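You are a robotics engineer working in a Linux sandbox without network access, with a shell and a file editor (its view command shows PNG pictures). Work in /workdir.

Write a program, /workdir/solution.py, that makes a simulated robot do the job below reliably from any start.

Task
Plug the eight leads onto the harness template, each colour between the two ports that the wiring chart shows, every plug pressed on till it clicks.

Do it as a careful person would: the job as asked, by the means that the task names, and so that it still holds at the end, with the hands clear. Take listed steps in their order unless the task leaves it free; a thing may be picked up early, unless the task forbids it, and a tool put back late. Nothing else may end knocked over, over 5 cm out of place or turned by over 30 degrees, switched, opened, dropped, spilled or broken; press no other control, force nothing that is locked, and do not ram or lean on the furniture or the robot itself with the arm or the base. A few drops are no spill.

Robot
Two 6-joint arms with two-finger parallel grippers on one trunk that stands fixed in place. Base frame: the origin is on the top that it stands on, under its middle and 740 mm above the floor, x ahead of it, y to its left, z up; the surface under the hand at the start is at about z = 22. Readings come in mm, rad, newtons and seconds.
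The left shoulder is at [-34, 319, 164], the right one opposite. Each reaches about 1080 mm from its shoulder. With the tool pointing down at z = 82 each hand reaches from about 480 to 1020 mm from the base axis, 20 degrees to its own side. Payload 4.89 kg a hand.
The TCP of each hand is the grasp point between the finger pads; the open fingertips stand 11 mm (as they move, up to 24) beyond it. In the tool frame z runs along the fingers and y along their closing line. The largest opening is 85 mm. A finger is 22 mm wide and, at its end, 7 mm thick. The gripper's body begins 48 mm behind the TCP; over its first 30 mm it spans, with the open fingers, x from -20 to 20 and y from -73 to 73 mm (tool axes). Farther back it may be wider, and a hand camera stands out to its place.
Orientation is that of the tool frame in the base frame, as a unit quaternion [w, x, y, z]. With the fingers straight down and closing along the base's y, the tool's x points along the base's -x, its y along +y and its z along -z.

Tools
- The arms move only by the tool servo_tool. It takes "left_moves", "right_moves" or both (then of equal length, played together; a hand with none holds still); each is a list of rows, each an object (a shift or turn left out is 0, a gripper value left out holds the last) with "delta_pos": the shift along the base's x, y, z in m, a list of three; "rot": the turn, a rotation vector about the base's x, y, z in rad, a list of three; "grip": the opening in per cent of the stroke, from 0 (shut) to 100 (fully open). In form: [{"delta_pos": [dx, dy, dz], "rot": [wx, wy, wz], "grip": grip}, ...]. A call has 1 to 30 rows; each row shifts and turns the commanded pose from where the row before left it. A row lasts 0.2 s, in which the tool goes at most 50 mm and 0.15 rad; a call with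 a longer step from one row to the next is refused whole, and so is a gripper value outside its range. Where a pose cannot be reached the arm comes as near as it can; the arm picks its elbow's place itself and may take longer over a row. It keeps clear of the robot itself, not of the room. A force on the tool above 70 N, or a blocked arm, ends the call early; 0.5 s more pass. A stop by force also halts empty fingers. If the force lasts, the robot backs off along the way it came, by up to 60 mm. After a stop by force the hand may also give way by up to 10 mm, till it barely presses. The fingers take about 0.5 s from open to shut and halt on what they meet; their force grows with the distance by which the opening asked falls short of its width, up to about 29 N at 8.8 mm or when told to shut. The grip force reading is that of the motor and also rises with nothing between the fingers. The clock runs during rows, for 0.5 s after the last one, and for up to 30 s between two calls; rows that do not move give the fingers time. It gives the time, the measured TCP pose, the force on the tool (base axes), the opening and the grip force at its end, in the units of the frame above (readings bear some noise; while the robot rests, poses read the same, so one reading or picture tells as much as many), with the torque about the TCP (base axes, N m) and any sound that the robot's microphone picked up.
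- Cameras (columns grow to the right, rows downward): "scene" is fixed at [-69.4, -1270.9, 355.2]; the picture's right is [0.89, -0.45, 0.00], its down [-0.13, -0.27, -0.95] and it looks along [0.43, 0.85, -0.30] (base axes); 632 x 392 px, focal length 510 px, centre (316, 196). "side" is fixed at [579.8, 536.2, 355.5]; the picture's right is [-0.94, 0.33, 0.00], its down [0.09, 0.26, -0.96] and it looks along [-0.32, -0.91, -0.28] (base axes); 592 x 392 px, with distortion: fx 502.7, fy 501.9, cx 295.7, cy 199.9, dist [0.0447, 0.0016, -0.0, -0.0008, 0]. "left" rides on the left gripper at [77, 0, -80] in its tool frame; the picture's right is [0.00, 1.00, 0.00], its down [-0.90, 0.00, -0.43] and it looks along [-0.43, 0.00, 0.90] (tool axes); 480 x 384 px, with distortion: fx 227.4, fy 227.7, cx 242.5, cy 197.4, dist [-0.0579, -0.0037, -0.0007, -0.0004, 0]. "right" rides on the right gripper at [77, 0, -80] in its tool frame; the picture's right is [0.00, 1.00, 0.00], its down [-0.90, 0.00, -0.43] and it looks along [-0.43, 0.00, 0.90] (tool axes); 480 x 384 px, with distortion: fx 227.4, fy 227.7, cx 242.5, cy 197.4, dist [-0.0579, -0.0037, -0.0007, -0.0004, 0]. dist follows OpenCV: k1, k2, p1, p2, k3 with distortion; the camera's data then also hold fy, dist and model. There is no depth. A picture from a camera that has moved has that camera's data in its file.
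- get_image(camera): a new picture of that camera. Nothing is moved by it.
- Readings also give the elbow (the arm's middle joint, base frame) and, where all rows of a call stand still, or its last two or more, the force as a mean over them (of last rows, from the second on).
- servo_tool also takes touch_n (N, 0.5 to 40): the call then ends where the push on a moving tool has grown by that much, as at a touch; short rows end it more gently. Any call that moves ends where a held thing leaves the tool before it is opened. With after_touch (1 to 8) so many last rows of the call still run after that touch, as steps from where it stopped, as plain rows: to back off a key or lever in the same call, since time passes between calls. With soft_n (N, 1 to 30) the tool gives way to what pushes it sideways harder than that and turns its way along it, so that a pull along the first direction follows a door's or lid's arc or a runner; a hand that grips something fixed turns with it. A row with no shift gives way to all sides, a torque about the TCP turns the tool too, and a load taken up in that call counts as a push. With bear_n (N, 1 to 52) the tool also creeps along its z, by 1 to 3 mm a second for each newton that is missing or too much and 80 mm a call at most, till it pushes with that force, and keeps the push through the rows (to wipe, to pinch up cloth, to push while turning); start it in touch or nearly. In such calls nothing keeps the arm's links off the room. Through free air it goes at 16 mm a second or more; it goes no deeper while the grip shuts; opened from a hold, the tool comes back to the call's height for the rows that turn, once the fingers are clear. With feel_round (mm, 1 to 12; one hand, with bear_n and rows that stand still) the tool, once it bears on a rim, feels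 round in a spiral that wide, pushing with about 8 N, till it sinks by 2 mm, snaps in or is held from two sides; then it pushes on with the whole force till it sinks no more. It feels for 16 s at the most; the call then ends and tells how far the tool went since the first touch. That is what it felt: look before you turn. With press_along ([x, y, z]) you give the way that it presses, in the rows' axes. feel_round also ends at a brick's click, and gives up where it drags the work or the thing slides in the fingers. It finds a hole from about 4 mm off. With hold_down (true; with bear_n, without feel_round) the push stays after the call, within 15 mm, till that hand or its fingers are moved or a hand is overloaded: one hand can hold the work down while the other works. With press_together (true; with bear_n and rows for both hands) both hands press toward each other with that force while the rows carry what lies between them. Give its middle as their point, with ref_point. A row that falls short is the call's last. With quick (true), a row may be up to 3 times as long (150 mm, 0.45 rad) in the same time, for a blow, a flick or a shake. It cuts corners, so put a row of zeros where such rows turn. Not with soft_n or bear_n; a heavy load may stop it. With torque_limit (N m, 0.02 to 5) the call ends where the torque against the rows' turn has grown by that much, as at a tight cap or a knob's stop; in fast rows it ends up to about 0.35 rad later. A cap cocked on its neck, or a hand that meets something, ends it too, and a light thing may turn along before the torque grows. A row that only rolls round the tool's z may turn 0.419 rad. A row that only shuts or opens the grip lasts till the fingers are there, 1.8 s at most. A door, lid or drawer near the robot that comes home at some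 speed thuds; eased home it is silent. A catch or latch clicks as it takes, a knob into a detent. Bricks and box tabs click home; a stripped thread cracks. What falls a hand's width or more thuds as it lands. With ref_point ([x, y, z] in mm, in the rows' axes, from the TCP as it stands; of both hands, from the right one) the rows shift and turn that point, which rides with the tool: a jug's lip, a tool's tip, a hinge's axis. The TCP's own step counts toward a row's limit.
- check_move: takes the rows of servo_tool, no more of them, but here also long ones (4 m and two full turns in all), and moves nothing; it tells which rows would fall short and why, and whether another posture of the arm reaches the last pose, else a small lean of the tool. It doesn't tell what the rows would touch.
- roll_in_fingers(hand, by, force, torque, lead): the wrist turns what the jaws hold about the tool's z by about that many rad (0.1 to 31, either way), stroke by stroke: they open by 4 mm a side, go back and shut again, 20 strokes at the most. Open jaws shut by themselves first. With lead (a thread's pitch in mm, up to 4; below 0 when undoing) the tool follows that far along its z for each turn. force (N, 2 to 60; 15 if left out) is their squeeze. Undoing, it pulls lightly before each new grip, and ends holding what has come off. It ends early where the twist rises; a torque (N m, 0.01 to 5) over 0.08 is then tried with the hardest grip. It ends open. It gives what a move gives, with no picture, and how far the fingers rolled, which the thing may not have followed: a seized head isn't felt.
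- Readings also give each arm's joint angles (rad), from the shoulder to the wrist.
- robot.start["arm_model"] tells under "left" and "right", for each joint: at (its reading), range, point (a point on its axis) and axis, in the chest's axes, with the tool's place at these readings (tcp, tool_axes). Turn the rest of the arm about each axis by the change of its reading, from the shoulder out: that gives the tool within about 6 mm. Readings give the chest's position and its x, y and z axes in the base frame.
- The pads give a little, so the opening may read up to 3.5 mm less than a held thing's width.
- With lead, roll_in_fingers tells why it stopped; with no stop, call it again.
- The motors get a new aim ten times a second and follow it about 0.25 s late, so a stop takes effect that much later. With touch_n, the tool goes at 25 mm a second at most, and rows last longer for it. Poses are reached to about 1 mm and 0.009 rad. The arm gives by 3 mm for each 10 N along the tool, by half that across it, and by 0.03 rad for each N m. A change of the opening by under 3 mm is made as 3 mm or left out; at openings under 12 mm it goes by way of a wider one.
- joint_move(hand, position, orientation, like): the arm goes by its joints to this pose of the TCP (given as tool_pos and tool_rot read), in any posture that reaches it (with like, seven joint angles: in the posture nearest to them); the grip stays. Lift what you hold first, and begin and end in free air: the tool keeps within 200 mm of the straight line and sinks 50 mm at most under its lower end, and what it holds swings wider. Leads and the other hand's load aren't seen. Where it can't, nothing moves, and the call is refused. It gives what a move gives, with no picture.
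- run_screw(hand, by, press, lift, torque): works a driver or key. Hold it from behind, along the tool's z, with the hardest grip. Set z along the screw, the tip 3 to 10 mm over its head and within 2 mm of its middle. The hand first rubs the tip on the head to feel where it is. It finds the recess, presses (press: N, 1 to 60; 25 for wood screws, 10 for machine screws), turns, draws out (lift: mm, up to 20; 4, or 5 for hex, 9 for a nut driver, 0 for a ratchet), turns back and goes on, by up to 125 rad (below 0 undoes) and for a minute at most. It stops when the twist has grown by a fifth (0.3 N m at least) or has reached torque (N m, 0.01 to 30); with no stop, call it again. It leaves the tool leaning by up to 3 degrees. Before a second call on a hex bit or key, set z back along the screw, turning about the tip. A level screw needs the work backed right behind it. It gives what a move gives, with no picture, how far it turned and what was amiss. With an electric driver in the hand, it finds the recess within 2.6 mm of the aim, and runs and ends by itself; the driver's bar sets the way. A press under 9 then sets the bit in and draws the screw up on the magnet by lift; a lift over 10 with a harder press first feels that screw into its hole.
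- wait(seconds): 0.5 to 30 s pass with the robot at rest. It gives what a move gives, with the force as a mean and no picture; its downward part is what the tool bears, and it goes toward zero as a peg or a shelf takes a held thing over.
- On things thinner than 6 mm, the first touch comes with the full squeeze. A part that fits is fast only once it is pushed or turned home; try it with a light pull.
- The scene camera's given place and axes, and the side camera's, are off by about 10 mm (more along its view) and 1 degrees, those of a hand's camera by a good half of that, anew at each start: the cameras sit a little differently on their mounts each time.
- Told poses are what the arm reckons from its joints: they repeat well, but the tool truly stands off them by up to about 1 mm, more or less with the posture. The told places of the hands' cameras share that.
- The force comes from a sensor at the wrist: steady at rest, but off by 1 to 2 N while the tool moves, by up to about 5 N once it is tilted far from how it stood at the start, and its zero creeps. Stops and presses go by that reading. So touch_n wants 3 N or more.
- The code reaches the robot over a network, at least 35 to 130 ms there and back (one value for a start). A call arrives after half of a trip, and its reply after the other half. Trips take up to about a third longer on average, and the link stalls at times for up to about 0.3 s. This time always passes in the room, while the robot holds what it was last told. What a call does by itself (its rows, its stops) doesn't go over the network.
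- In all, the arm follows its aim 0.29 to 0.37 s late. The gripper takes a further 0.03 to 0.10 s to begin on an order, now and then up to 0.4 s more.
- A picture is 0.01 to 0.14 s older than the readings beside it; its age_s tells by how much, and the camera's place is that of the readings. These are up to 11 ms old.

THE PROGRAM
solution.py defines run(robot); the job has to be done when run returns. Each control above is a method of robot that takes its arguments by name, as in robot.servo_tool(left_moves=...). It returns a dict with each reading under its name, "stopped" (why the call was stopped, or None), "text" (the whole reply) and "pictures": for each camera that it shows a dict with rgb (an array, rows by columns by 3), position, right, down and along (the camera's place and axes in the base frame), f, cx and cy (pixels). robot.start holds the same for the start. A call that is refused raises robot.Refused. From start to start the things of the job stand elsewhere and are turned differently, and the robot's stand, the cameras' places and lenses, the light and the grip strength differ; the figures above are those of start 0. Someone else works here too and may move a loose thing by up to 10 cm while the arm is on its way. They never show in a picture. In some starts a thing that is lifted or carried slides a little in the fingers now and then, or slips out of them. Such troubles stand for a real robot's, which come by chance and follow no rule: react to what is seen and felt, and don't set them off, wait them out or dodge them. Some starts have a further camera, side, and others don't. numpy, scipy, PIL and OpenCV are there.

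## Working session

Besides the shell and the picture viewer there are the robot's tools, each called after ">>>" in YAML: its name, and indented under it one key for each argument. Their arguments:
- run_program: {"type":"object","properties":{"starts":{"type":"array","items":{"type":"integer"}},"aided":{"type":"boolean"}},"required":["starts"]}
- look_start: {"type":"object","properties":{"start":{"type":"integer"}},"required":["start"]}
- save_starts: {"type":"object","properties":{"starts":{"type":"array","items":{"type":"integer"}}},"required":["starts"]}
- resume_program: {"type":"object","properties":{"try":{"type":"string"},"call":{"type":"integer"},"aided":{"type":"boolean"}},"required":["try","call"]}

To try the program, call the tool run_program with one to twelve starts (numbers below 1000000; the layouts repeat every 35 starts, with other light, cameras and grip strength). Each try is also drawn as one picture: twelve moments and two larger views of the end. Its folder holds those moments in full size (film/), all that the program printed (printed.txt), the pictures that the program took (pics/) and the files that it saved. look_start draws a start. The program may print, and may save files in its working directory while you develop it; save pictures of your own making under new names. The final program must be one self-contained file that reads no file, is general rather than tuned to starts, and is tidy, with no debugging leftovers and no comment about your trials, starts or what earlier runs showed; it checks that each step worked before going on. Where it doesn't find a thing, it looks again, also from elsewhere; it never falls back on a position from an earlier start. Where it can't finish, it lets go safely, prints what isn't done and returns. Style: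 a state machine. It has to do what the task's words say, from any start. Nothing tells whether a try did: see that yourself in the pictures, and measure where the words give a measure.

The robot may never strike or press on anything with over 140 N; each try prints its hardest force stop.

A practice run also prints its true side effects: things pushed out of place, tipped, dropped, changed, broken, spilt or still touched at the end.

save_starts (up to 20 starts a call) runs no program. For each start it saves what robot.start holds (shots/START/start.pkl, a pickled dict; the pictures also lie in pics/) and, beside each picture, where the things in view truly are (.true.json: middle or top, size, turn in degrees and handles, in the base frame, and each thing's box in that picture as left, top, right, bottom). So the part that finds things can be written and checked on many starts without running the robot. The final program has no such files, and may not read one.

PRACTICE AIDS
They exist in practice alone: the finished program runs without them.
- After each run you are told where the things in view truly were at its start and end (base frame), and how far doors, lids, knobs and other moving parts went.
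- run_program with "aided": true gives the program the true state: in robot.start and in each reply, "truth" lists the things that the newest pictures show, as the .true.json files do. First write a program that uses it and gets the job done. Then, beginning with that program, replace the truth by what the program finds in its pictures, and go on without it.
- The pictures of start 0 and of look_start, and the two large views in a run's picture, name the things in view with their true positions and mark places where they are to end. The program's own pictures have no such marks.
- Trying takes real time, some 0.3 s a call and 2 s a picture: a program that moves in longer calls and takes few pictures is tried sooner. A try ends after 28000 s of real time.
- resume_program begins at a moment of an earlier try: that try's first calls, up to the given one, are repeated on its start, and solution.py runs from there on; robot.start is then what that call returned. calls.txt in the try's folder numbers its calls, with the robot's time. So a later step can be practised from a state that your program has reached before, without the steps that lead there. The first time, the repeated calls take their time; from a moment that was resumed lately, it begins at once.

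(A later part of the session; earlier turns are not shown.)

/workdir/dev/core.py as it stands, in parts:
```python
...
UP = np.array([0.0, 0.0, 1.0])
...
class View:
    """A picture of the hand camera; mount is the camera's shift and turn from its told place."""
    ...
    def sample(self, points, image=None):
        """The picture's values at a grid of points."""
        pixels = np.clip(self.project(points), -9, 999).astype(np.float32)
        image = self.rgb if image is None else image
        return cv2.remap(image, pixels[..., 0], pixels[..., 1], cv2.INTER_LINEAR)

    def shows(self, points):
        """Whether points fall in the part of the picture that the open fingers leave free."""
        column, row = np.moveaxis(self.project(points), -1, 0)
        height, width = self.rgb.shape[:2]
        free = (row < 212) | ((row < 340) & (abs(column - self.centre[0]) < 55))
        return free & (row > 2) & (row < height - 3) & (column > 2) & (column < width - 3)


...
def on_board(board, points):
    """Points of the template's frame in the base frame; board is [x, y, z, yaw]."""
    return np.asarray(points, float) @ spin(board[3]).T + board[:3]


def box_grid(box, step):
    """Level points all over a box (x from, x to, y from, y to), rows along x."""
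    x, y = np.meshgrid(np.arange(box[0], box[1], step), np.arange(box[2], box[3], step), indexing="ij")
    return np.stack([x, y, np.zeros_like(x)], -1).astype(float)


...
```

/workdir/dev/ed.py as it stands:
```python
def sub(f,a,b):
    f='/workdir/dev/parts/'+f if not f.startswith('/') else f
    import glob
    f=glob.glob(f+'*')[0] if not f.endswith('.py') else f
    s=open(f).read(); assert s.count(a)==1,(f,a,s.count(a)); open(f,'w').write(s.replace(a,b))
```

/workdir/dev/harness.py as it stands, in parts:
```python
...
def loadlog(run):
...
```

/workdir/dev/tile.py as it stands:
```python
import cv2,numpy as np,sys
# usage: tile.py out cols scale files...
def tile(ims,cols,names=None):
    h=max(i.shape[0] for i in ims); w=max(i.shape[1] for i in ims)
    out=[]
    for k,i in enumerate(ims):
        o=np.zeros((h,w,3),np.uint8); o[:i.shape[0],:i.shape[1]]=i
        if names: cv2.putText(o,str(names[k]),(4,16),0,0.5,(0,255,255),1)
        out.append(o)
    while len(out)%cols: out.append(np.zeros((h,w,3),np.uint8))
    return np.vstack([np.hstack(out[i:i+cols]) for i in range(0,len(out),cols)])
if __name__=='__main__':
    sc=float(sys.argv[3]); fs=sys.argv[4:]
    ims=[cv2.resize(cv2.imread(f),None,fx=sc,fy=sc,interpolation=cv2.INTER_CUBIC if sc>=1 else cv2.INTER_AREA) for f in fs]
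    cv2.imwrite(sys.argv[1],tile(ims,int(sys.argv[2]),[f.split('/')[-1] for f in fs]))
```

```bash
cd /workdir/dev; cat parts/p5_look.py; cat final.py; cat x10.py
```

```text
# ---------------------------------------------------------------- looking about

class Eyes:
    """Finds the template, the chart and the plugs, and keeps the room's maps up to date."""

    def __init__(self, hand):
        self.hand, self.room = hand, hand.room
        self.board = self.chart = self.wiring = None
        self.balance = np.ones(3, np.float32)
        shape = self.room.grid.shape[:2]
        self.bench, self.bare = np.zeros(shape, bool), np.zeros(shape, bool)
        self.cords = {colour: np.zeros(shape, bool) for colour in COLOURS}
        self.hints = {colour: np.zeros(shape, np.float32) for colour in COLOURS}
        self.loose = {colour: [] for colour in COLOURS}
        self.stations, self.references = [], []

    def look_from(self, pose, lowest=70.0):
        self.hand.travel(pose, opening=STROKE, lowest=lowest, rest=1)
        return self.hand.look()

    def vantage(self, targets, eyes, spread=25.0):
        """The pose, quickest to reach, that puts the camera at one of these places with the targets in view."""
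        hand, targets, eyes = self.hand, np.atleast_2d(targets), np.atleast_2d(eyes)
        bearing = hand.arm.bearing(targets.mean(0))
        turns = np.array(list(itertools.product(np.r_[hand.pose[3], bearing + np.arange(-150, 151, 15)],
                                                (-25, -12, 0, 6, 12, 25, 38, 50))))
        poses = np.hstack([np.repeat(eyes, len(turns), 0), np.tile(turns, (len(eyes), 1))])
        axes = tool_axes(poses)
        x, y, z = np.einsum("tni,nij->jtn", targets[:, None] - poses[:, :3], axes)
        depth, high = 0.9 * z - 0.43 * x, 0.9 * x + 0.43 * z
        poses[:, :3] -= axes @ CAMERA
        seen = (high - spread > -0.05 * depth) & (high + spread < 0.75 * depth) & (abs(y) + spread < 0.95 * depth)
        lowest = np.where(self.room.beside("board", poses) < 45, max(hand.arches - 13, 30), 30)
        poses = poses[seen.all(0) & (poses[:, 2] > lowest)]
        effort = np.linalg.norm(poses[:, :3] - hand.pose[:3], axis=1) + 5 * np.hypot(*(poses - hand.pose)[:, 3:].T)
        effort += 0.8 * abs(poses[:, 3] - bearing) + 2 * abs(poses[:, 4] - 15)
        clear = hand.margin(poses, STROKE) > 12 if len(poses) else np.zeros(0, bool)
        return poses[clear][effort[clear].argmin()] if clear.any() else None

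    def find_board(self):
        """Finds the template, and from several views of it how the camera sits on the hand."""
        hand = self.hand
        for x, y in ((380, -390), (380, -200), (380, -600), (480, -390), (330, -390)):
            first = self.look_from([x, y, 250, 0, 10], lowest=250)
            rough = spot_board(first)
            if rough is not None:
                break
        else:
            raise Stuck("the template is not in sight")
        self.room.put_board(rough)
        self.room.planes = [chart_solid(np.r_[on_board(rough, [OUTLINE[1] + 5, 0, 0])[:2], rough[3]])]
        pictures = [first.picture]
        for x, y, z, yaw, pitch in ((45, 0, 125, 0, 12), (10, -40, 85, 80, 5), (30, 0, 70, 0, 38), (10, 60, 85, -95, 5),
                                    (20, 40, 110, -150, -10)):
            pose = np.r_[on_board(rough, [x, y, z]), yaw + rough[3], pitch]
            if hand.margin(pose, STROKE)[0] > 8:
                pictures.append(self.look_from(pose).picture)
        fits = [fit_board(pictures, lambda x: (x[:4], x[4:]), np.r_[shifted(rough, first.axes @ shift), shift, 0, 0, 0],
                          lambda x: np.r_[x[4:7] / 20, (x[2] - BOARD_TOP) * 0.5], (12, 9, 7, 5, 3, 2, 1.5))
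                for shift in itertools.product((-9, 0, 9), (-9, 0, 9), (0,))]
        x, share = max(fits, key=lambda fit: fit[1])
        if share < 0.4:
            raise Stuck("the template's edges do not fit")
        self.board, hand.mount = x[:4], x[4:]
        self.room.put_board(self.board)
        around = box_grid((-200, 100, -260, 260), 4.0)
        outside = ~in_box(around, np.array(OUTLINE) * 1.15)
        around = on_board(self.board, around) * [1, 1, 0]
        views = [View(p, hand.mount) for p in pictures]
        tone = np.median(np.vstack([v.sample(around)[outside & v.shows(around)] for v in views]), 0)
        self.balance = (WOOD / tone).astype(np.float32)

    def board_views(self):
        """Views of the template's four quarters, from the same poses each time."""
        if self.stations:
            return [self.look_from(pose, lowest=110) for pose in self.stations]
        stations, views = [], []
        for x, y in ((60, -93), (-60, -93), (-60, 93), (60, 93)):
            middle = on_board(self.board, [x, y, 0])
            pose = self.vantage(middle, [middle + (dx, 0, 210) for dx in (0, -15)], spread=72)
            if pose is not None:
                stations.append(pose)
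                views.append(self.look_from(pose, lowest=110))
        self.stations = stations
        return views

    def stray(self, colour, seated):
        return find_stray(self.board_views(), self.references, self.balance, self.board, colour, seated)

    def find_wiring(self):
        near = np.r_[on_board(self.board, [OUTLINE[1] + 40, 0, 0])[:2], self.board[3]]
        views = []
        for x, y, z, yaw, pitch in ((90, 0, 250, -175, 25), (80, 60, 220, -165, 25), (80, -60, 220, -180, 25),
                                    (40, 0, 280, -175, 30)):
            pose = np.r_[on_board(self.board, [x, y, z]), yaw + self.board[3], pitch]
            if self.hand.margin(pose, STROKE)[0] > 10:
                views.append(self.look_from(pose))
                reading = read_chart(views, self.balance, near)
                if reading:
                    self.chart, self.wiring = reading
                    behind = level(self.board[3])
                    self.room.planes = [chart_solid(self.chart), [(-behind, -behind @ self.chart - CHART_DEPTH)]]
                    return
        raise Stuck("the chart cannot be read")

    def hidden(self, view, points):
        """Whether the template or the chart stands between the camera and points beside the template."""
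        rise = (view.eye - points) / (view.eye[2] - points[..., 2:])
        covered = np.zeros(points.shape[:-1], bool)
        for name in ("board", "parts"):
            top = self.room.layers[name][0]
            covered |= (self.room.beside(name, points + rise * (top - points[..., 2:])) < 1) & (points[..., 2] < top)
        return covered

    def scan(self, views):
        """Takes in from these views where the bench is bare, and where cords and loose plugs lie."""
        room, sightings = self.room, []
        nearest = np.full(self.bench.shape, np.inf)
        for view in views:
            corners = room.cells(view.eye + np.outer((-1.2, 1.2), (1, 1, 0)) * view.eye[2])
            part = tuple(slice(*ends) for ends in corners)
            flat = room.grid[part] + UP * 2
            rgb = cv2.GaussianBlur(view.rgb * self.balance, (0, 0), 0.6)
            ground = ground_of(rgb, 60 * view.focal[0] / view.eye[2])
            tint, shade = chroma(rgb), rgb[..., 0] / ground[..., 0]
            wood = (abs(tint[..., 0] + 4) < 25) & (abs(tint[..., 1]) < 11) & (shade > 0.74) & (shade < 1.3)
            wood &= rgb[..., 0] > 0.35 * np.percentile(rgb[:200, :, 0], 70)
            likes = np.dstack([likeness(rgb, ground, colour) for colour in COLOURS] + [wood]).astype(np.float32)
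            tinted = (view.sample(flat, rgb / ground) - 1) @ unit(CORD_TINTS).T
            away = np.linalg.norm((flat - view.eye)[..., :2], axis=-1) / view.eye[2]
            seen = view.shows(flat) & (away < 1.15) & ~self.hidden(view, flat)
            low, high = view.sample(flat, likes), view.sample(flat + UP * 9, likes)
            wood, best = np.zeros_like(self.bench), seen & (away < nearest[part])
            wood[part] = (low[..., -1] > 0.6) & seen
            self.bench |= wood
            nearest[part][best], self.bare[part][best] = away[best], wood[part][best]
            for k, colour in enumerate(COLOURS):
                self.cords[colour][part][best] = ((tinted.argmax(-1) == k) & (tinted[..., k] > 0.22))[best]
                self.hints[colour][part][best] = high[..., k][best]
                blobs = self.blobs(view, rgb, colour, flat[0, 0] + UP * 9, high[..., k] > 0.5, wood)
                sightings += [(doubt, colour, place) for doubt, place in blobs]
        for colour in COLOURS:
            kept = [p for p in self.loose[colour] if nearest[room.cells(p)] > 0.8]
            rivals = [p for other in HUES for p in self.loose[other] if colour not in HUES]
            for _, _, place in sorted((s for s in sightings if s[1] == colour), key=lambda s: s[0]):
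                if all(np.linalg.norm((place - p)[:2]) > gap for ps, gap in ((kept, 15), (rivals, 12)) for p in ps):
                    kept.append(place)
            self.loose[colour] = kept

    def blobs(self, view, rgb, colour, corner, mask, wood):
        """(doubt, place) of each plug-sized blob with bench around it, in a map that begins at that corner."""
        room, found = self.room, []
        count, _, stats, centres = cv2.connectedComponentsWithStats(
            cv2.morphologyEx(mask.astype(np.uint8), cv2.MORPH_OPEN, disc(3)))
        for stat, centre in zip(stats[1:], centres[1:]):
            place = corner + np.r_[centre[::-1], 0] * room.STEP
            away = np.linalg.norm((place - view.eye)[:2]) / view.eye[2]
            ring = place + level(np.arange(0, 360, 10.0)) * 22
            around = wood[room.cells(ring)].sum() / max((room.beside("board", ring) > 8).sum(), 12)
            if not (100 < stat[cv2.CC_STAT_AREA] * room.STEP ** 2 < 600 and stat[2:4].max() * room.STEP < 36
                    and away < 1.1 and around > 0.4 and view.shows(place + (ring - place) * 0.6).all()
                    and min(room.beside("board", place) - 2, room.beside("clutter", place) - 4) > 0
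                    and room.gap(place[None], skip=room.layers)[0] > 2):
                continue
            tone = np.median(view.sample((place + (ring - place) * 0.15)[None], rgb)[0], 0)
            alike = np.linalg.norm(view.sample(ring[None], rgb)[0] - tone, axis=1) < 0.2 * np.linalg.norm(tone)
            if alike.mean() < 0.2 and could_be(tone, colour):
                found.append((away + 1 - around + 2 * alike.mean(), place))
        return found

    def hunches(self, colour, centre, reach):
        """The few places within reach where the bench shows most of a colour, be it no whole plug."""
        room, places = self.room, []
        allowed = (np.linalg.norm((room.grid - centre)[..., :2], axis=-1) < reach) & (room.layers["clutter"][1] > 4)
        allowed &= (room.layers["board"][1] > 0) & ((room.layers["loose"][1] > 2) | (colour in HUES))
        density = cv2.GaussianBlur(self.hints[colour] * allowed, (0, 0), 2.8)
        while len(places) < 3 and density.max() > 0.3:
            places.append(room.grid[np.unravel_index(density.argmax(), density.shape)] + UP * 11)
            density[np.linalg.norm((room.grid - places[-1])[..., :2], axis=-1) < 25] = 0
        return places

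    def survey(self):
        """Looks over the bench all round the template."""
        views = []
        for x, y in ((195, 325), (45, 315), (-105, 315), (10, 0), (-105, -315), (45, -315), (195, -335)):
            spot = on_board(self.board, [x, y, 0]) * [1, 1, 0]
            poses = [np.r_[spot + [dx, 0, 150], 0, pitch] for dx, pitch in ((0, 15), (30, 25), (60, 35))]
            views += [self.look_from(p, lowest=150) for p in [p for p in poses if self.hand.margin(p, STROKE)[0] > 10][:1]]
        room = self.room
        room.put("clutter", 50.0, np.zeros_like(self.bench))
        self.scan(views)
        top = cv2.morphologyEx(self.bench.astype(np.uint8), cv2.MORPH_OPEN, disc(16))
        past_edge = room.grid[..., 1] < np.percentile(room.grid[top > 0][:, 1], 1)
        room.put("edge", -100.0, past_edge)
        clutter = ~self.bench & ~past_edge & (room.layers["board"][1] > 30)
        clutter = cv2.morphologyEx(clutter.astype(np.uint8), cv2.MORPH_OPEN, disc(11))
        room.put("clutter", 50.0, clutter > 0)
        for places in self.loose.values():
            places[:] = [p for p in places if room.beside("clutter", p) > 6]

    def glance(self, places, spread=55.0):
        """Looks down on these places of the bench from as near as shows them all; gives the view, or None."""
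        middle = np.mean(places, 0) * [1, 1, 0]
        for height, aside in ((200, 0), (230, 0), (230, 40), (270, 40), (320, 80)):
            pose = self.vantage(places, middle + UP * height + aside * level(np.arange(0, 360, 45.0)), spread)
            if pose is not None:
                view = self.look_from(pose, lowest=100)
                self.scan([view])
                return view
        return None

    def wholeness(self, view, colour):
        """Near 1 if the cord runs unbroken from plug to plug, much less if another lies across it."""
        ends, step = np.array(self.loose[colour][:2]), 0.6
        low, high = ends.min(0) - 110, ends.max(0) + 110
        grid = box_grid((low[0], high[0], low[1], high[1]), step) + UP * 2
        rgb = cv2.GaussianBlur(view.sample(grid, view.rgb.astype(np.float32)) * self.balance, (0, 0), 0.8)
        others = [c for c in COLOURS if c != colour
                  and (c == "black" or any(in_box(p, (low[0] - 150, high[0] + 150, low[1], high[1])) for p in self.loose[c]))]
        share = cord_share(rgb / ground_of(rgb, 90) - 1, colour, others or ["white"])
        share[~view.shows(grid)] = 0
        unseen = self.hidden(view, grid) | (self.room.beside("board", grid) < 8)
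        ridge = (share > 0.35) & (share >= cv2.dilate(share, disc(1))) & ~unseen
        plugs = [np.linalg.norm(grid - view.at_height(view.project(p), 2.0), axis=-1) < 9 for p in ends]
        for floor in np.arange(1.4, 0.1, -0.05):
            _, parts = cv2.connectedComponents(((share > floor) | unseen | plugs[0] | plugs[1]).astype(np.uint8))
            if plugs[0].any() and set(parts[plugs[0]]) & set(parts[plugs[1]]):
                on_cord = ridge & np.isin(parts, parts[plugs[0]])
                return floor / np.median(share[on_cord]) if on_cord.any() else 1.0
        return 0.0

    def cord_toward(self, colour, place):
        """A point of the cord a hand's width from the plug at that place, or None."""
        _, parts = cv2.connectedComponents(cv2.dilate(self.cords[colour].astype(np.uint8), disc(2)))
        away = np.linalg.norm((self.room.grid - place)[..., :2], axis=-1)
        own = np.isin(parts, parts[self.cords[colour] & (away < 16)]) & (away > 45) & (away < 65)
        return np.median(self.room.grid[own], 0) if own.any() else None

    def bare_without(self, colour):
        def around(mask, cells):
            return cv2.dilate(mask.astype(np.uint8), disc(cells)) > 0
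        others = np.any([self.cords[c] for c in COLOURS if c not in (colour, "black")], 0)
        open_bench = (self.room.layers["clutter"][1] > 10) & (self.room.layers["board"][1] > 10)
        return self.bare | around(self.cords[colour], 8) & ~around(others, 1) & open_bench

    def lifted(self, colour):
        """Takes a lead off the maps of the bench."""
        self.bare, self.loose[colour] = self.bare_without(colour), []
        self.cords[colour][:] = self.hints[colour][:] = False

    def elbow_room(self, colour):
        """For each cell, how far the bench is bare around it once that lead is gone."""
        taken = ~self.bare_without(colour)
        return self.room.distances(cv2.morphologyEx(taken.astype(np.uint8), cv2.MORPH_OPEN, disc(1)) > 0)

    def examine(self, colour, place):
        """Looks at a plug from three sides and gives how it lies, or None if there is none."""
        views, first = [], heading(self.hand.pose[:3] - place)
        for third in range(3):
            eyes = np.array([place + r * (level(first + 120.0 * third + a) * np.sin(t) + UP * np.cos(t))
                             for a in (0, -25, 25) for t in np.radians((36, 27)) for r in (150, 185)])
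            ground = place * [1, 1, 0] + UP * 3
            open_view = [self.room.gap(ground + unit(e - ground) * np.arange(8, 140, 6.0)[:, None], ("loose",)).min() > 6
                         for e in eyes]
            for choice in (eyes[open_view], place + (eyes - place) * [0.25, 0.25, 1.15]):
                pose = self.vantage(place, choice) if len(choice) else None
                if pose is not None:
                    views.append(self.look_from(pose, lowest=min(pose[2], self.hand.pose[2])))
                    break
        fits = []
        for with_metal in (False, True):
            plug = fit_plug(views, self.balance, place, colour, with_metal)
            fits += [plug] if plug and plug.match > 0.45 else []
            if fits and fits[0].match > 0.75:
                break
        return max(fits, key=lambda fit: fit.match, default=None)
import build
text=''.join(l for l in build.source().splitlines(True) if not l.rstrip().endswith('#D'))
open('/workdir/dev/final_solution.py','w').write(text)
import os; os.environ['OMP_NUM_THREADS']=os.environ['OPENBLAS_NUM_THREADS']='1'
import sys; sys.path.insert(0,'/workdir/dev')
import numpy as np, core, harness
from core import *
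D=lambda f:harness.desc(f)[:70]
def go(R):
    J=Job(R); H,E=J.hand,J.eyes
    J.make_room(); J.find_template(); J.read_chart(); J.survey()
    ps=sorted([np.array(t['middle'] if 'middle' in t else t['centre'],float) for t in R.start['truth'] if t['name']=='blue plug'],key=lambda p:-p[0])
    print(R.n,ps,E.loose['blue'])
    foot=on_board(E.board,[-106,-160,0])*[1,1,0]
    A=E.examine('blue',ps[0]); print(D(A))
    J.map_things(but=A.middle)
    J.lead=[l for l in J.leads if l.colour=='blue'][0]; E.loose['blue']=[A.middle]
    J.haven=on_board(E.board,[10,-236,0])*[1,1,0],on_board(E.board,[-131,-120,0])*[1,1,0]
    if not toppling_grasps(H,A):
        J.plan=min(filter(None,[J.putting_down(A,g,J.haven) for g in across_grasps(H,A)[:2]]),key=lambda p:p.cost); J.pick(); J.set_aside(); A=E.examine('blue',E.loose['blue'][0]);E.loose['blue']=[A.middle];J.map_things(but=A.middle)
    gs=toppling_grasps(H,A); print([(g.pose,g.pitch,round(g.cost,1)) for g in gs[:3]])
    J.plan=min(filter(None,[J.putting_down(A,g,J.haven) for g in gs]),key=lambda p:p.cost); print(J.plan.grasp.pose,J.plan.pose,J.plan.cost)
    J.pick(); J.set_aside(); A.middle=E.loose['blue'][0]
    A=E.examine('blue',A.middle); print('after',D(A),R.n)
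    B=E.examine('blue',ps[1]); print(D(B))
    J.map_things(but=B.middle)
    g=[g for g in across_grasps(H,B) if g.firm][0]; print(g.pose)
    H.travel(shifted(g.pose,35*UP),opening=g.opening,rest=2); H.move(g.pose,speed=25,touch_n=6); H.shut(False); print('held',R.n)
    H.move(shifted(H.pose,UP*30),speed=40)
    start=H.pose.copy()
    goal=np.r_[on_board(E.board,[-150,-20,0])[:2],330,start[3:]]
    mid=np.r_[on_board(E.board,[-150,-70,0])[:2],120,start[3:]]
    for yaw,pitch in ((start[3],start[4]),(0,35),(-20,35)):
        mid[3:]=goal[3:]=yaw,pitch; m=H.margin(H.steps([start,mid,goal],100),26).min(); print(yaw,pitch,m)
        if m>0: break
    else: return
    for p in [mid]+list(np.linspace(mid,goal,18)[1:]):
        t=H.move(p,speed=25,touch_n=12,rest=2)
        print(t,H.pose,H.force,H.width)
        if t or np.linalg.norm(H.force)>15: break
    H.travel(np.r_[260,-700,H.pose[2]*.7,start[3:]],speed=80); H.move(np.r_[260,-760,g.pose[2]+4,start[3:]],speed=60); J.let_go(26)
    E.glance([foot+[0,-40,0]]); print('end',R.n)
run=harness.guarded(go)
```

```bash
cd /workdir; for r in runs/031_start* runs/032_start*; do echo $r; cut -c1-170 $r/printed.txt | head -40; done; cat dev/k3.py dev/ch2.py
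```

```text
runs/031_start76
33 [array([ 460., -607.,   10.]), array([ 179., -570.,   10.])] [array([ 177.1, -570.3,   11. ])]
[ 463.4 -609.8   12.7] t1 top-27 stub136/1 m0.90 [(np.float64(158.7311
[(array([ 462.8, -610.5,   16.1,   45.9,  -15. ]), 60, np.float64(0.5)), (array([ 463.1, -610.7,   16.1,   70.9,  -15. ]), 60, np.float64(2.6)), (array([ 463.7, -609. ,  
[ 463.7 -609.    16.1 -109.1  -15. ] [ 440.9 -690.5   11.6 -145.6   60. ] 5.982247365878421
after [ 444.  -689.7    9.2] t91 top-146 stub124/0 m0.87 [(np.float64(351.95 57
[ 202.6 -555.2   12.5] t1 top-81 stub21/0 m0.90 [(np.float64(165.75324
[ 194.  -555.5    9.3    1.4   25.1]
held 66
180.0 False [ 190.3 -709.3   40.   -59.9   25.3] [-1.1  1.6 -0.2] 16.0
200.0 False [ 182.6 -726.2   37.9  -59.8   25.1] [-0.5  4.2 -0.7] 16.0
208.0 False [ 178.5 -735.2   40.4  -60.4   24.7] [-1.1  1.4 -0.5] 16.0
216.0 False [ 175.4 -742.    38.7  -59.7   25.2] [-0.9  2.3 -0.5] 16.0
224.0 False [ 172.  -749.2   39.5  -60.3   25.1] [-0.6  1.9 -0.1] 16.0
232.0 False [ 168.5 -756.6   40.3  -59.8   25. ] [-1.1  1.6 -0.5] 16.0
240.0 False [ 164.9 -763.8   38.7  -60.    25.2] [-1.1  2.  -0.9] 16.0
248.0 False [ 162.  -770.2   39.4  -60.3   25.3] [-1.1  2.  -0.5] 16.0
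256.0 False [ 158.2 -778.4   39.4  -59.6   24.9] [-0.4  3.6 -0.9] 16.0
264.0 False [ 156.  -783.9   39.5  -59.8   25. ] [ 1.1  8.7 -1.1] 16.0
272.0 False [ 151.7 -790.3   38.4  -59.9   25.6] [ 2.3 12.8 -1.3] 16.0
end 85
runs/031_start77
37 [array([ 435., -584.,   10.]), array([ 152., -561.,   10.])] [array([ 434.9, -583.5,   11. ]), array([ 149.3, -561.7,   11. ])]
[ 436.9 -586.5   12.6] t1 top-51 stub141/1 m0.92 [(np.float64(138.3262
[]
Traceback (most recent call last):
  File "/workdir/dev/harness.py", line 45, in run
    try: fn(R)
         ~~^^^
  File "solution.py", line 17, in go
    J.plan=min(filter(None,[J.putting_down(A,g,J.haven) for g in gs]),key=lambda p:p.cost); print(J.plan.grasp.pose,J.plan.pose,J.plan.cost)
           ~~~^^^^^^^^^^^^^^^^^^^^^^^^^^^^^^^^^^^^^^^^^^^^^^^^^^^^^^^^^^^^^^^^^^^^^^^^^^^^
ValueError: min() iterable argument is empty

runs/031_start79
33 [array([ 459., -594.,   10.]), array([ 178., -557.,   10.])] [array([ 175.6, -556.5,   11. ])]
[ 461.7 -594.8   12.1] t0 top-60 stub136/0 m0.91 [(np.float64(152.0242
[(array([ 461.1, -595.4,   15.5,   46.2,  -15. ]), 60, np.float64(2.1)), (array([ 461.4, -595.6,   15.5,   71.2,  -15. ]), 60, np.float64(2.6)), (array([ 462. , -593.9,  
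[ 462.  -593.9   15.5 -108.8  -15. ] [ 394.4 -621.8   11.6 -138.2   60. ] 6.025407336107239
after [ 397.1 -619.9    9. ] t90 top-150 stub120/22 m0.87 [(np.float64(339.7 57
[ 175.5 -557.4   12.1] t1 top-69 stub39/0 m0.90 [(np.float64(160.15698
[ 167.2 -560.2   10.9   18.9   35. ]
held 66
180.0 False [ 189.9 -707.2   41.   -59.6   35.3] [-2.2  0.2 -1.2] 16.1
200.0 False [ 182.5 -726.7   40.5  -60.    35. ] [-2.   0.7 -1.4] 16.1
208.0 False [ 178.2 -733.    41.3  -60.    35. ] [-2.   0.5 -1.4] 16.1
216.0 False [ 174.7 -740.8   41.   -60.    35. ] [-1.9  0.7 -1.3] 16.1
224.0 False [ 171.4 -747.5   40.5  -60.    35. ] [-2.   0.9 -1.1] 16.1
232.0 False [ 168.6 -756.2   41.   -60.    35. ] [-1.9  1.1 -1.1] 16.1
240.0 False [ 164.8 -762.    40.8  -60.    35. ] [-2.   1.  -1.1] 16.1
248.0 False [ 161.3 -769.2   40.6  -60.4   34.9] [-1.5  1.4 -1.5] 16.1
256.0 False [ 158.1 -774.7   40.9  -59.6   35.4] [-0.1  7.9 -2.1] 16.1
264.0 False [ 155.5 -782.4   40.3  -59.9   35.3] [ 1.8 15.  -2.4] 16.1
end 85
runs/032_start76
33 [array([ 460., -607.,   10.]), array([ 179., -570.,   10.])] [array([ 177.4, -570.3,   11. ])]
[ 463.6 -609.5   12.4] t1 top-22 stub136/1 m0.90 [(np.float64(159.1674
[(array([ 462.9, -610.2,   15.7,   45.8,  -15. ]), 60, np.float64(0.5)), (array([ 463.3, -610.4,   15.7,   70.8,  -15. ]), 60, np.float64(2.6)), (array([ 463.9, -608.7,  
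[ 462.9 -610.2   15.7   45.8  -15. ] [ 295.1 -703.    11.6    0.2   60. ] 5.247949988855854
after [ 292.6 -704.3    9.2] t90 top-7 stub83/-6 m0.88 [(np.float64(359.3381 57
[ 177.6 -572.1   12.4] t1 top-69 stub39/0 m0.90 [(np.float64(154.88161
[ 169.7 -574.9   10.9   19.4   35. ]
held 66
19.354800055404127 35.02030080462677 13.653026323531675
False [ 222.2 -456.2  121.3   19.    35.1] [-1.3  1.6 -0.9] 16.0
False [ 222.  -453.1  132.    19.1   34.8] [-1.7  1.4 -0.9] 16.0
False [ 222.3 -450.2  145.    19.5   35.4] [-1.3  1.4 -0.9] 16.0
False [ 222.3 -446.9  157.2   19.6   34.8] [-1.7  1.5 -1.1] 16.0
False [ 222.9 -443.9  169.6   19.2   35. ] [-1.4  1.4 -1.1] 16.0
False [ 221.9 -441.2  181.9   19.3   35. ] [-1.6  1.5 -1.2] 16.0
False [ 222.  -437.9  194.    19.2   35. ] [-1.4  1.7 -1. ] 16.0
False [ 222.6 -436.2  206.2   19.6   35.1] [-1.4  2.  -1.2] 16.0
False [ 222.4 -432.3  218.5   19.6   35.2] [-1.5  0.9 -3.2] 16.0
False [ 222.3 -429.3  230.4   19.    35. ] [-1.7 -0.6 -6.3] 15.6
False [ 221.8 -426.5  243.9   19.5   34.8] [-1.9 -0.7 -6.7] 15.6
False [ 223.2 -423.2  256.9   19.6   34.9] [-1.7  0.7 -2.3] 15.6
False [ 221.9 -420.   268.7   19.    35. ] [-1.3  1.6 -0.7] 15.6
False [ 222.4 -417.5  279.8   19.5   35.2] [-1.8  1.2 -3. ] 15.6
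False [ 222.2 -415.8  291.6   19.5   35.1] [-1.3 -1.4 -8.8] 15.6
False [ 222.7 -411.4  305.2   19.5   35. ] [-1.6 -1.1 -9. ] 16.0
False [ 221.7 -409.1  315.4   19.2   34.9] [ -1.   -3.2 -15.9] 16.0
end 91
runs/032_start77
37 [array([ 435., -584.,   10.]), array([ 152., -561.,   10.])] [array([ 434.9, -583.8,   11. ]), array([ 149.2, -560.9,   11. ])]
[ 436.9 -586.6   12.7] t1 top-55 stub141/1 m0.92 [(np.float64(137.6688
[(array([ 373.7, -649.5,   15.4, -133.1,  -15. ]), 60, np.float64(0.5)), (array([ 372.4, -650.8,   15.4,   46.9,  -15. ]), 60, np.float64(0.5)), (array([ 373.9, -649.8,  
[ 373.7 -649.5   15.4 -133.1  -15. ] [ 396.2 -660.1   11.7 -149.2   60. ] 3.076421365056355
after [ 398.7 -659.3    8.8] t91 top-145 stub125/4 m0.87 [(np.float64(324.31 79
[ 149.8 -562.2   12. ] t1 top-43 stub34/-0 m0.91 [(np.float64(152.1677
[ 142.6 -564.1   12.4   14.5   45.3]
held 88
14.49734705135296 45.33079840922655 16.45599233792972
False [ 218.6 -455.7  120.1   14.7   45.4] [-0.1  1.2 -0.5] 16.1
False [ 221.2 -453.3  132.3   14.3   45.4] [-0.1  1.5 -0.5] 16.1
False [ 221.2 -450.8  144.2   14.6   45.3] [ 0.1  1.7 -0.4] 16.1
False [ 220.5 -448.2  156.9   14.7   45.3] [ 0.   1.2 -0.5] 16.1
False [ 220.9 -444.   169.5   14.2   45.3] [ 0.1  1.2 -0.5] 16.1
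False [ 221.5 -442.4  182.    14.7   45.3] [ 0.1  1.3 -0.6] 16.1
False [ 220.9 -438.6  194.3   14.2   45.2] [ 0.2  1.6 -0.6] 16.1
False [ 221.  -435.8  206.5   14.7   45.2] [ 0.1  0.5 -2. ] 16.1
False [ 219.9 -433.5  218.6   14.3   45.7] [ 0.2  1.2 -1.4] 16.1
False [ 221.5 -429.9  231.7   14.8   45.2] [ 0.1  1.1 -1.4] 16.1
False [ 220.6 -427.3  242.9   14.3   45.2] [ 0.1  1.3 -1.2] 16.1
False [ 220.7 -424.2  255.9   14.6   45.5] [ 0.1  1.3 -1. ] 16.1
False [ 220.6 -421.6  267.2   14.5   45.7] [ 0.1 -0.6 -5.6] 15.6
False [ 221.  -418.4  280.5   14.5   45.2] [ 0.1 -1.2 -7.6] 15.6
False [ 220.8 -415.7  291.1   14.6   45.2] [  0.4  -2.5 -11.3] 16.1
Traceback (most recent call last):
  File "/workdir/dev/harness.py", line 45, in run
    try: fn(R)
         ~~^^^
  File "solution.py", line 35, in go
    t=H.move(p,speed=25,touch_n=12,rest=2)
  File "/workdir/dev/core.py", line 842, in move
    raise Stuck(stopped)
core.Stuck: stopped in row 5 (right hand): the held thing left the tool; the commanded pose is now the measured one

runs/032_start79
33 [array([ 459., -594.,   10.]), array([ 178., -557.,   10.])] [array([ 175.3, -556.2,   11. ])]
[ 461.7 -594.8   12. ] t0 top-54 stub136/0 m0.91 [(np.float64(149.6890
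[(array([ 461. , -595.4,   15.4,   45.8,  -15. ]), 60, np.float64(2.1)), (array([ 461.4, -595.6,   15.4,   70.8,  -15. ]), 60, np.float64(2.6)), (array([ 462. , -593.9,  
[ 462.  -593.9   15.4 -109.2  -15. ] [ 380.1 -622.8   11.6 -137.7   60. ] 4.584941461439308
after [ 383.3 -621.8    9. ] t91 top-156 stub114/20 m0.87 [(np.float64(360.3 57
[ 175.5 -557.3   12.1] t0 top-77 stub38/0 m0.90 [(np.float64(161.01146
[ 167.1 -560.1   10.9   18.4   35. ]
held 66
18.385245808506355 34.954469239495914 13.106360701669578
False [ 222.4 -455.3  118.6   18.3   35.3] [-1.4 -0.5  0.1] 16.1
False [ 221.6 -451.9  132.8   18.2   35.1] [-1.4 -0.1  0.3] 16.1
False [ 222.1 -449.1  144.1   18.9   34.5] [-1.3 -0.4 -0.1] 16.1
False [ 222.2 -446.1  157.9   18.3   35.3] [-1.3 -0.5  0.1] 16.1
False [ 222.4 -443.5  169.1   18.4   34.9] [-1.3 -0.3  0.2] 16.1
False [ 221.5 -440.1  181.8   18.4   35.2] [-1.6 -0.5 -0. ] 16.1
False [ 222.2 -437.4  194.3   18.5   35. ] [-1.7 -0.4 -0.9] 16.1
False [ 222.5 -434.   206.4   18.4   34.9] [-1.5 -0.5 -0.1] 16.1
False [ 222.2 -432.   218.9   17.9   34.5] [-1.2 -0.6 -0.5] 16.1
False [ 221.5 -428.2  230.9   18.4   35. ] [-1.5 -0.9 -1.4] 16.1
False [ 222.7 -425.6  243.5   18.4   35. ] [-1.2 -0.6 -0.6] 16.1
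False [ 221.8 -422.9  255.9   18.4   35. ] [-1.4 -0.7 -0.7] 16.1
False [ 221.5 -419.8  266.3   18.4   35.3] [-1.6 -3.1 -6.4] 15.6
False [ 222.  -418.   280.3   18.3   34.8] [-1.4 -3.4 -7.8] 15.6
False [ 222.1 -414.3  291.6   18.4   34.8] [ -1.2  -5.1 -12.4] 16.1
False [ 221.6 -411.8  302.8   18.5   35.1] [ -1.1  -8.4 -21.1] 16.1
end 90
from xp import *
from t12 import why
import pickle,sys
def at(run,n):
    class R: pass
    R.start=pickle.load(open(f'../shots/{int(run[4:])%35}/start.pkl','rb')); R.note=lambda *a:None
    return revive(R,run,n)
if __name__=='__main__':
  for a in sys.argv[1:]:
    run,ns=a.split(':')
    for n in ns.split(','):
        J=at(run,int(n)); H=J.hand; p=J.plan.plug; J.map_things(but=p.middle)
        yaw=H.nearest_turn(p.middle,heading(p.axis)+180); ax=tool_axes([0,0,0,yaw,-6]); edge=p.at(15.8); tip=np.r_[edge[:2],8]+11*ax[:,0]+3.7*ax[:,2]
        print(run,n,J.lead.colour,harness.desc(p)[:60],'yaw',round(yaw),'bear',round(H.arm.bearing(p.middle)),why(H,np.r_[tip,yaw,-6],24),len(end_pinches(H,p)),'plan',J.grasp.pitch,J.grasp.cover)
from ed import sub
import glob
def between(part,a,b,new):
    f=glob.glob(f'/workdir/dev/parts/{part}*')[0]; s=open(f).read(); i=s.index(a); j=s.index(b,i) if b else len(s)
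    open(f,'w').write(s[:i]+new+s[j:])
```

```bash
cd /workdir; ls shots | tr '\n' ' '; ls runs | tail -30 | tr '\n' ' '; cat dev/pv.py dev/st1.py dev/tr.py
```

```text
0 1 10 11 12 13 14 15 16 17 18 19 2 3 4 5 6 7 8 9 022_start46 023_start46 024_start46 025_start46 026_start46 027_start71 027_start73 027_start74 027_start76 027_start78 027_start79 027_start80 027_start81 027_start82 027_start83 027_start85 027_start86 028_start76 029_start76 029_start77 029_start79 030_start76 030_start77 030_start79 031_start76 031_start77 031_start79 032_start76 032_start77 032_start79 import sys,cv2,numpy as np
from harness import loadlog
from tile import tile
# usage: pv.py run:n,n,n run:n ... (nearest picture at or after n)
ims=[]
for a in sys.argv[1:]:
    run,ns=a.split(':'); L,P=loadlog('../runs/'+run)
    for n in ns.split(','):
        n=min([k for k in P.order if k>=int(n)] or [P.order[-1]]); im=P[n]['rgb'][:,:,::-1].copy()
        cv2.putText(im,f'{run[4:]} {n}',(3,14),0,0.5,(0,255,255),1); ims.append(im)
cv2.imwrite('a.png',tile(ims,3))
import re,sys,glob,collections
run=sys.argv[1]; only=sys.argv[2:]
for f in sorted(glob.glob(f'../runs/{run}_start*/trace.txt')):
    if only and f.split('start')[1].split('/')[0] not in only: continue
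    groups=[]; cur=None; n=0; bad=False
    for l in open(f):
        if l[0]!='#':
            if l.split() and l.split()[0].isdigit(): n=int(l.split()[0])
            if groups and 'passed its limit' in l: groups[-1].append('!!!FORCE'+re.search(r'limit at (\d+)',l)[1]+f'@{n}')
            if groups and 'pop' in l: groups[-1].append(f'!POP@{n}')
            continue
        l=l[2:].strip(); w=l.split()
        if w[0]=='==' and w[1]=='LOCATE' and w[2]!=cur: cur=w[2]; groups.append([f'{cur}@{n}'])
        if not groups:
            if w[0]=='!!': print(l)
            continue
        out=groups[-1]
        if w[0]=='exam':
            m=re.search(r' t(\d+) top(\S+) stub(\S+)/(\S+) m(\S+)',l)
            out.append('-' if not m else 'S' if int(m[1])<25 else 'H' if int(m[1])>150 else f'L{m[4]}' if 65<int(m[1])<115 else f'T{m[1]}')
        elif w[0]=='plan': out.append('[%s%s]'%(re.search(r'beta (\S+)',l)[1].split('.')[0],'' if 'port' in l else 'x' if 'op 36' in l else 'a'))
        elif w[0]=='layout': out.append('LAY' if w[1:3]==['1','6'] else 'LAY(%s,%s)'%(w[1],w[2]))
        elif w[0]=='seated': out.append('OK')
        elif w[0]=='stray': out.append('y'+w[2])
        elif w[0]=='!!': out.append('!'+w[1][:4]+':'+w[-1][:7]+f'@{n}')
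    print('==',f.split('/')[2],n)
    for g in groups:
        if any(x[0]=='!' for x in g) or len(g)>13: print('  ',' '.join(g[:60]))
import sys,re
for a in sys.argv[1:]:
    run,lo,hi=a.split(':'); n=0; print('--',a)
    for l in open(f'/workdir/runs/{run.replace("_","_start")}/trace.txt'):
        if l[0].isdigit(): n=int(l.split()[0])
        if int(lo)<=n<=int(hi) and not l.strip().endswith('pic') and not l.startswith(('# ==','# snap','# opt')):
            l=l.split("[\x27head pan")[0].split("[\x27hardest")[0]; l=re.sub(r"\[?'stops so far[^']*'\]?|\(right hand\)|'press_along': \[0, 0, -1\]|the force on the tool|\(the readings[^)]*\)",'',l)
            l=re.sub(r'^(\d+) [\d.]+ ',r'\1 ',l); l=re.sub(r'M \[[^]]*\] ','',l); l=re.sub(r'(\.\d)\d+',r'\1',l)
            print(re.sub(' +',' ',l).strip()[:170])
```

```bash
cd /workdir/dev; python st1.py 027 76 79 81 74 82; cat > k7.py <<'E'
import sys,glob,pickle,cv2,numpy as np
from harness import loadlog
from core import *
from tile import tile
ims=[]
for r in sorted(glob.glob('../runs/027_start*'))+['../runs/032_start77']:
    L,P=loadlog(r); cal=[e for e in L if e[0]=='cal'][0][2]; sv=[e for e in L if e[0]=='survey'][0]
    board,mount,bal=cal
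    ns=[n for n in P.order if n<=sv[1]][-3:]
    v=View(P[ns[0]],mount)
    g=box_grid((-260,160,-330,-100),0.9); g=on_board(board,g)*[1,1,0]+UP*2
    im=v.sample(g)[:,:,::-1].copy()
    v2=View(P[ns[1]],mount); im2=v2.sample(g)[:,:,::-1]
    m=v.shows(g)&(np.linalg.norm((g-v.eye)[...,:2],axis=-1)<np.linalg.norm((g-v2.eye)[...,:2],axis=-1))|~v2.shows(g)
    im=np.where(m[...,None],im,im2)[::-1,::-1].copy()
    cv2.circle(im,(int((-100+160)/0.9),int((160+106)/0.9)),11,(0,0,255),1)
    cv2.putText(im,r[-2:]+' '+str(int(board[0])),(3,14),0,0.5,(0,255,255),1); ims.append(im)
cv2.imwrite('a.png',tile(ims,7))
E
python k7.py
```

```text
== 027_start74 753
   green@423 S [-0a] S [0a] S [-0a] S [-0a] y0.15 S [-0a] y0.13 S [0a] y0.12 S [0a] y0.12 S [0] LAY(8,[]) OK S [-15] OK
== 027_start76 1245
   yellow@135 L1 S [15] LAY(8,[]) OK H [55x] y0.24 - - H [55x] L3 [72a] S [0] OK
   blue@363 S [35] LAY(8,[]) !LAY_:caught@377 L-66 S [68a] !PICK:empty@403 S S [0x] !PICK:caught@427 S [0] LAY(8,[array([) !LAY_:caught@448 S S [-0] LAY(8,[array([) !LAY_:caught@475 y0.7 [20x] !PICK:empty@495
   blue@551 S S [20x] !PICK:caught@570
   blue@578 S [0] LAY(8,[array([) !LAY_:caught@592 S S [-20x] y0.71 L3 [0x] !PICK:down@642 L-24 S [0] LAY(8,[array([) !LAY_:caught@665 T39 L73 [0x]
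   green@754 L-24 [0x] !SET_:one@768 y0.6 L-9 [0a] !PICK:down@800 y0.63 [0x] !PICK:empty@817 y0.63 [0x] !PICK:empty@834 y0.6 L-15 [-20x] y0.14 L-18 [0x] y0.13 L-19 [67a] y0.11 S [0a] y0.12 S [-0a] y0.14 S [-0a] y0.13 S [-0a] y0.14 S [-0a] y0.13 S [0a] y0.14 S [-0a] y0.14 S [-0a] y0.13 S [0a] y0.14 S [0a] y0.13 S [-0a] y0.13 S [0a]
== 027_start79 1427
   white@33 S [-0] LAY(8,[]) OK L82 [65a] !!!FORCE104@77 L-89 [-30] !PLUG:pin@110 L-87 [50] !PICK:down@132 L-81 [-30] !PICK:down@145 L81 [49a] !PICK:down@158 L67 [65a] L-87 [-35] !!!FORCE70@215 !PLUG:pin@217 H [55x] H [55x] L47 [65a] L21 [65a] S [-15] OK
   red@348 S [15] LAY(8,[]) !!!FORCE70@370 OK S [-0] OK
   yellow@404 S [-0] LAY(8,[]) OK L21 [67a] !!!FORCE121@448 S [-0] OK
   blue@556 S [35] LAY(8,[]) !LAY_:caught@578 T118 S [0x] S [-0] LAY(8,[array([) !LAY_:caught@626 y0.57 S [-0] LAY(8,[]) !LAY_:caught@655 S S [-0] LAY(8,[array([) !LAY_:caught@681 L-64 S [0] LAY(8,[array([) !LAY_:caught@707
   green@713 S S [-0a] S S [-0a] S S [-0a] S S [0a] S S [-0a] S S [0a] S S [-0a] S S [-0a] S S [-0a] S S [0a] S S [-0a]
   blue@977 S [15] !PICK:caught@991 !SET_:caught@993
   blue@1101 S [-30] LAY(8,[array([) !LAY_:caught@1119
   blue@1173 y0.69 [0a] !PICK:empty@1187
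   blue@1316 S [0] LAY(8,[array([) !LAY_:caught@1332
== 027_start81 1208
   yellow@134 L2 S [-0] LAY(8,[]) OK y0.18 S [-0] !PLUG:pin@208 S [-15] OK
   purple@252 L-0 [50a] L6 [51a] L3 [0x] L7 [66a] y0.0 L7 [66a] S [0] LAY(8,[]) OK L-15 [65a] S [-15] OK
   orange@520 S [-0] LAY(8,[]) OK L40 [50a] !PICK:empty@555 L9 [67a] S [0] OK
   green@612 S [0a] S [-0a] S [-0a] S [-0a] y0.17 S [-0a] y0.16 S [-0a] y0.16 S [-0a] y0.16 S [0a] y0.14 S [-0a] y0.15 S [-0a] y0.16 S [0a] y0.16 S [0a] y0.15 S [-0] LAY(8,[]) OK L29 [51a] L78 [-25a] S [-0] !PICK:down@985 L-4 [65a] !PICK:empty@1000 L7 [66a] !PICK:empty@1015 L-5 [65a] !PICK:empty@1030 L-5 [65a] !PICK:empty@1045 L-5 [66a] L38
== 027_start82 1030
   green@232 S [-0a] S [-0a] S [-0a] S [0a] y0.15 S [0a] y0.16 S [-0a] y0.17 S [0a] y0.15 S [-0a] y0.15 S [0a] y0.14 S [-0a]
   green@462 S S [-0a] S S [0a] S S [0a] S S [0a] S S [-0a] S S [-0a]
   blue@833 L-14 T125 [66a] S [-0] LAY(8,[array([) OK y0.4 S [-0] !PICK:fingers@912 L-11 [57a] S [-0] OK
```

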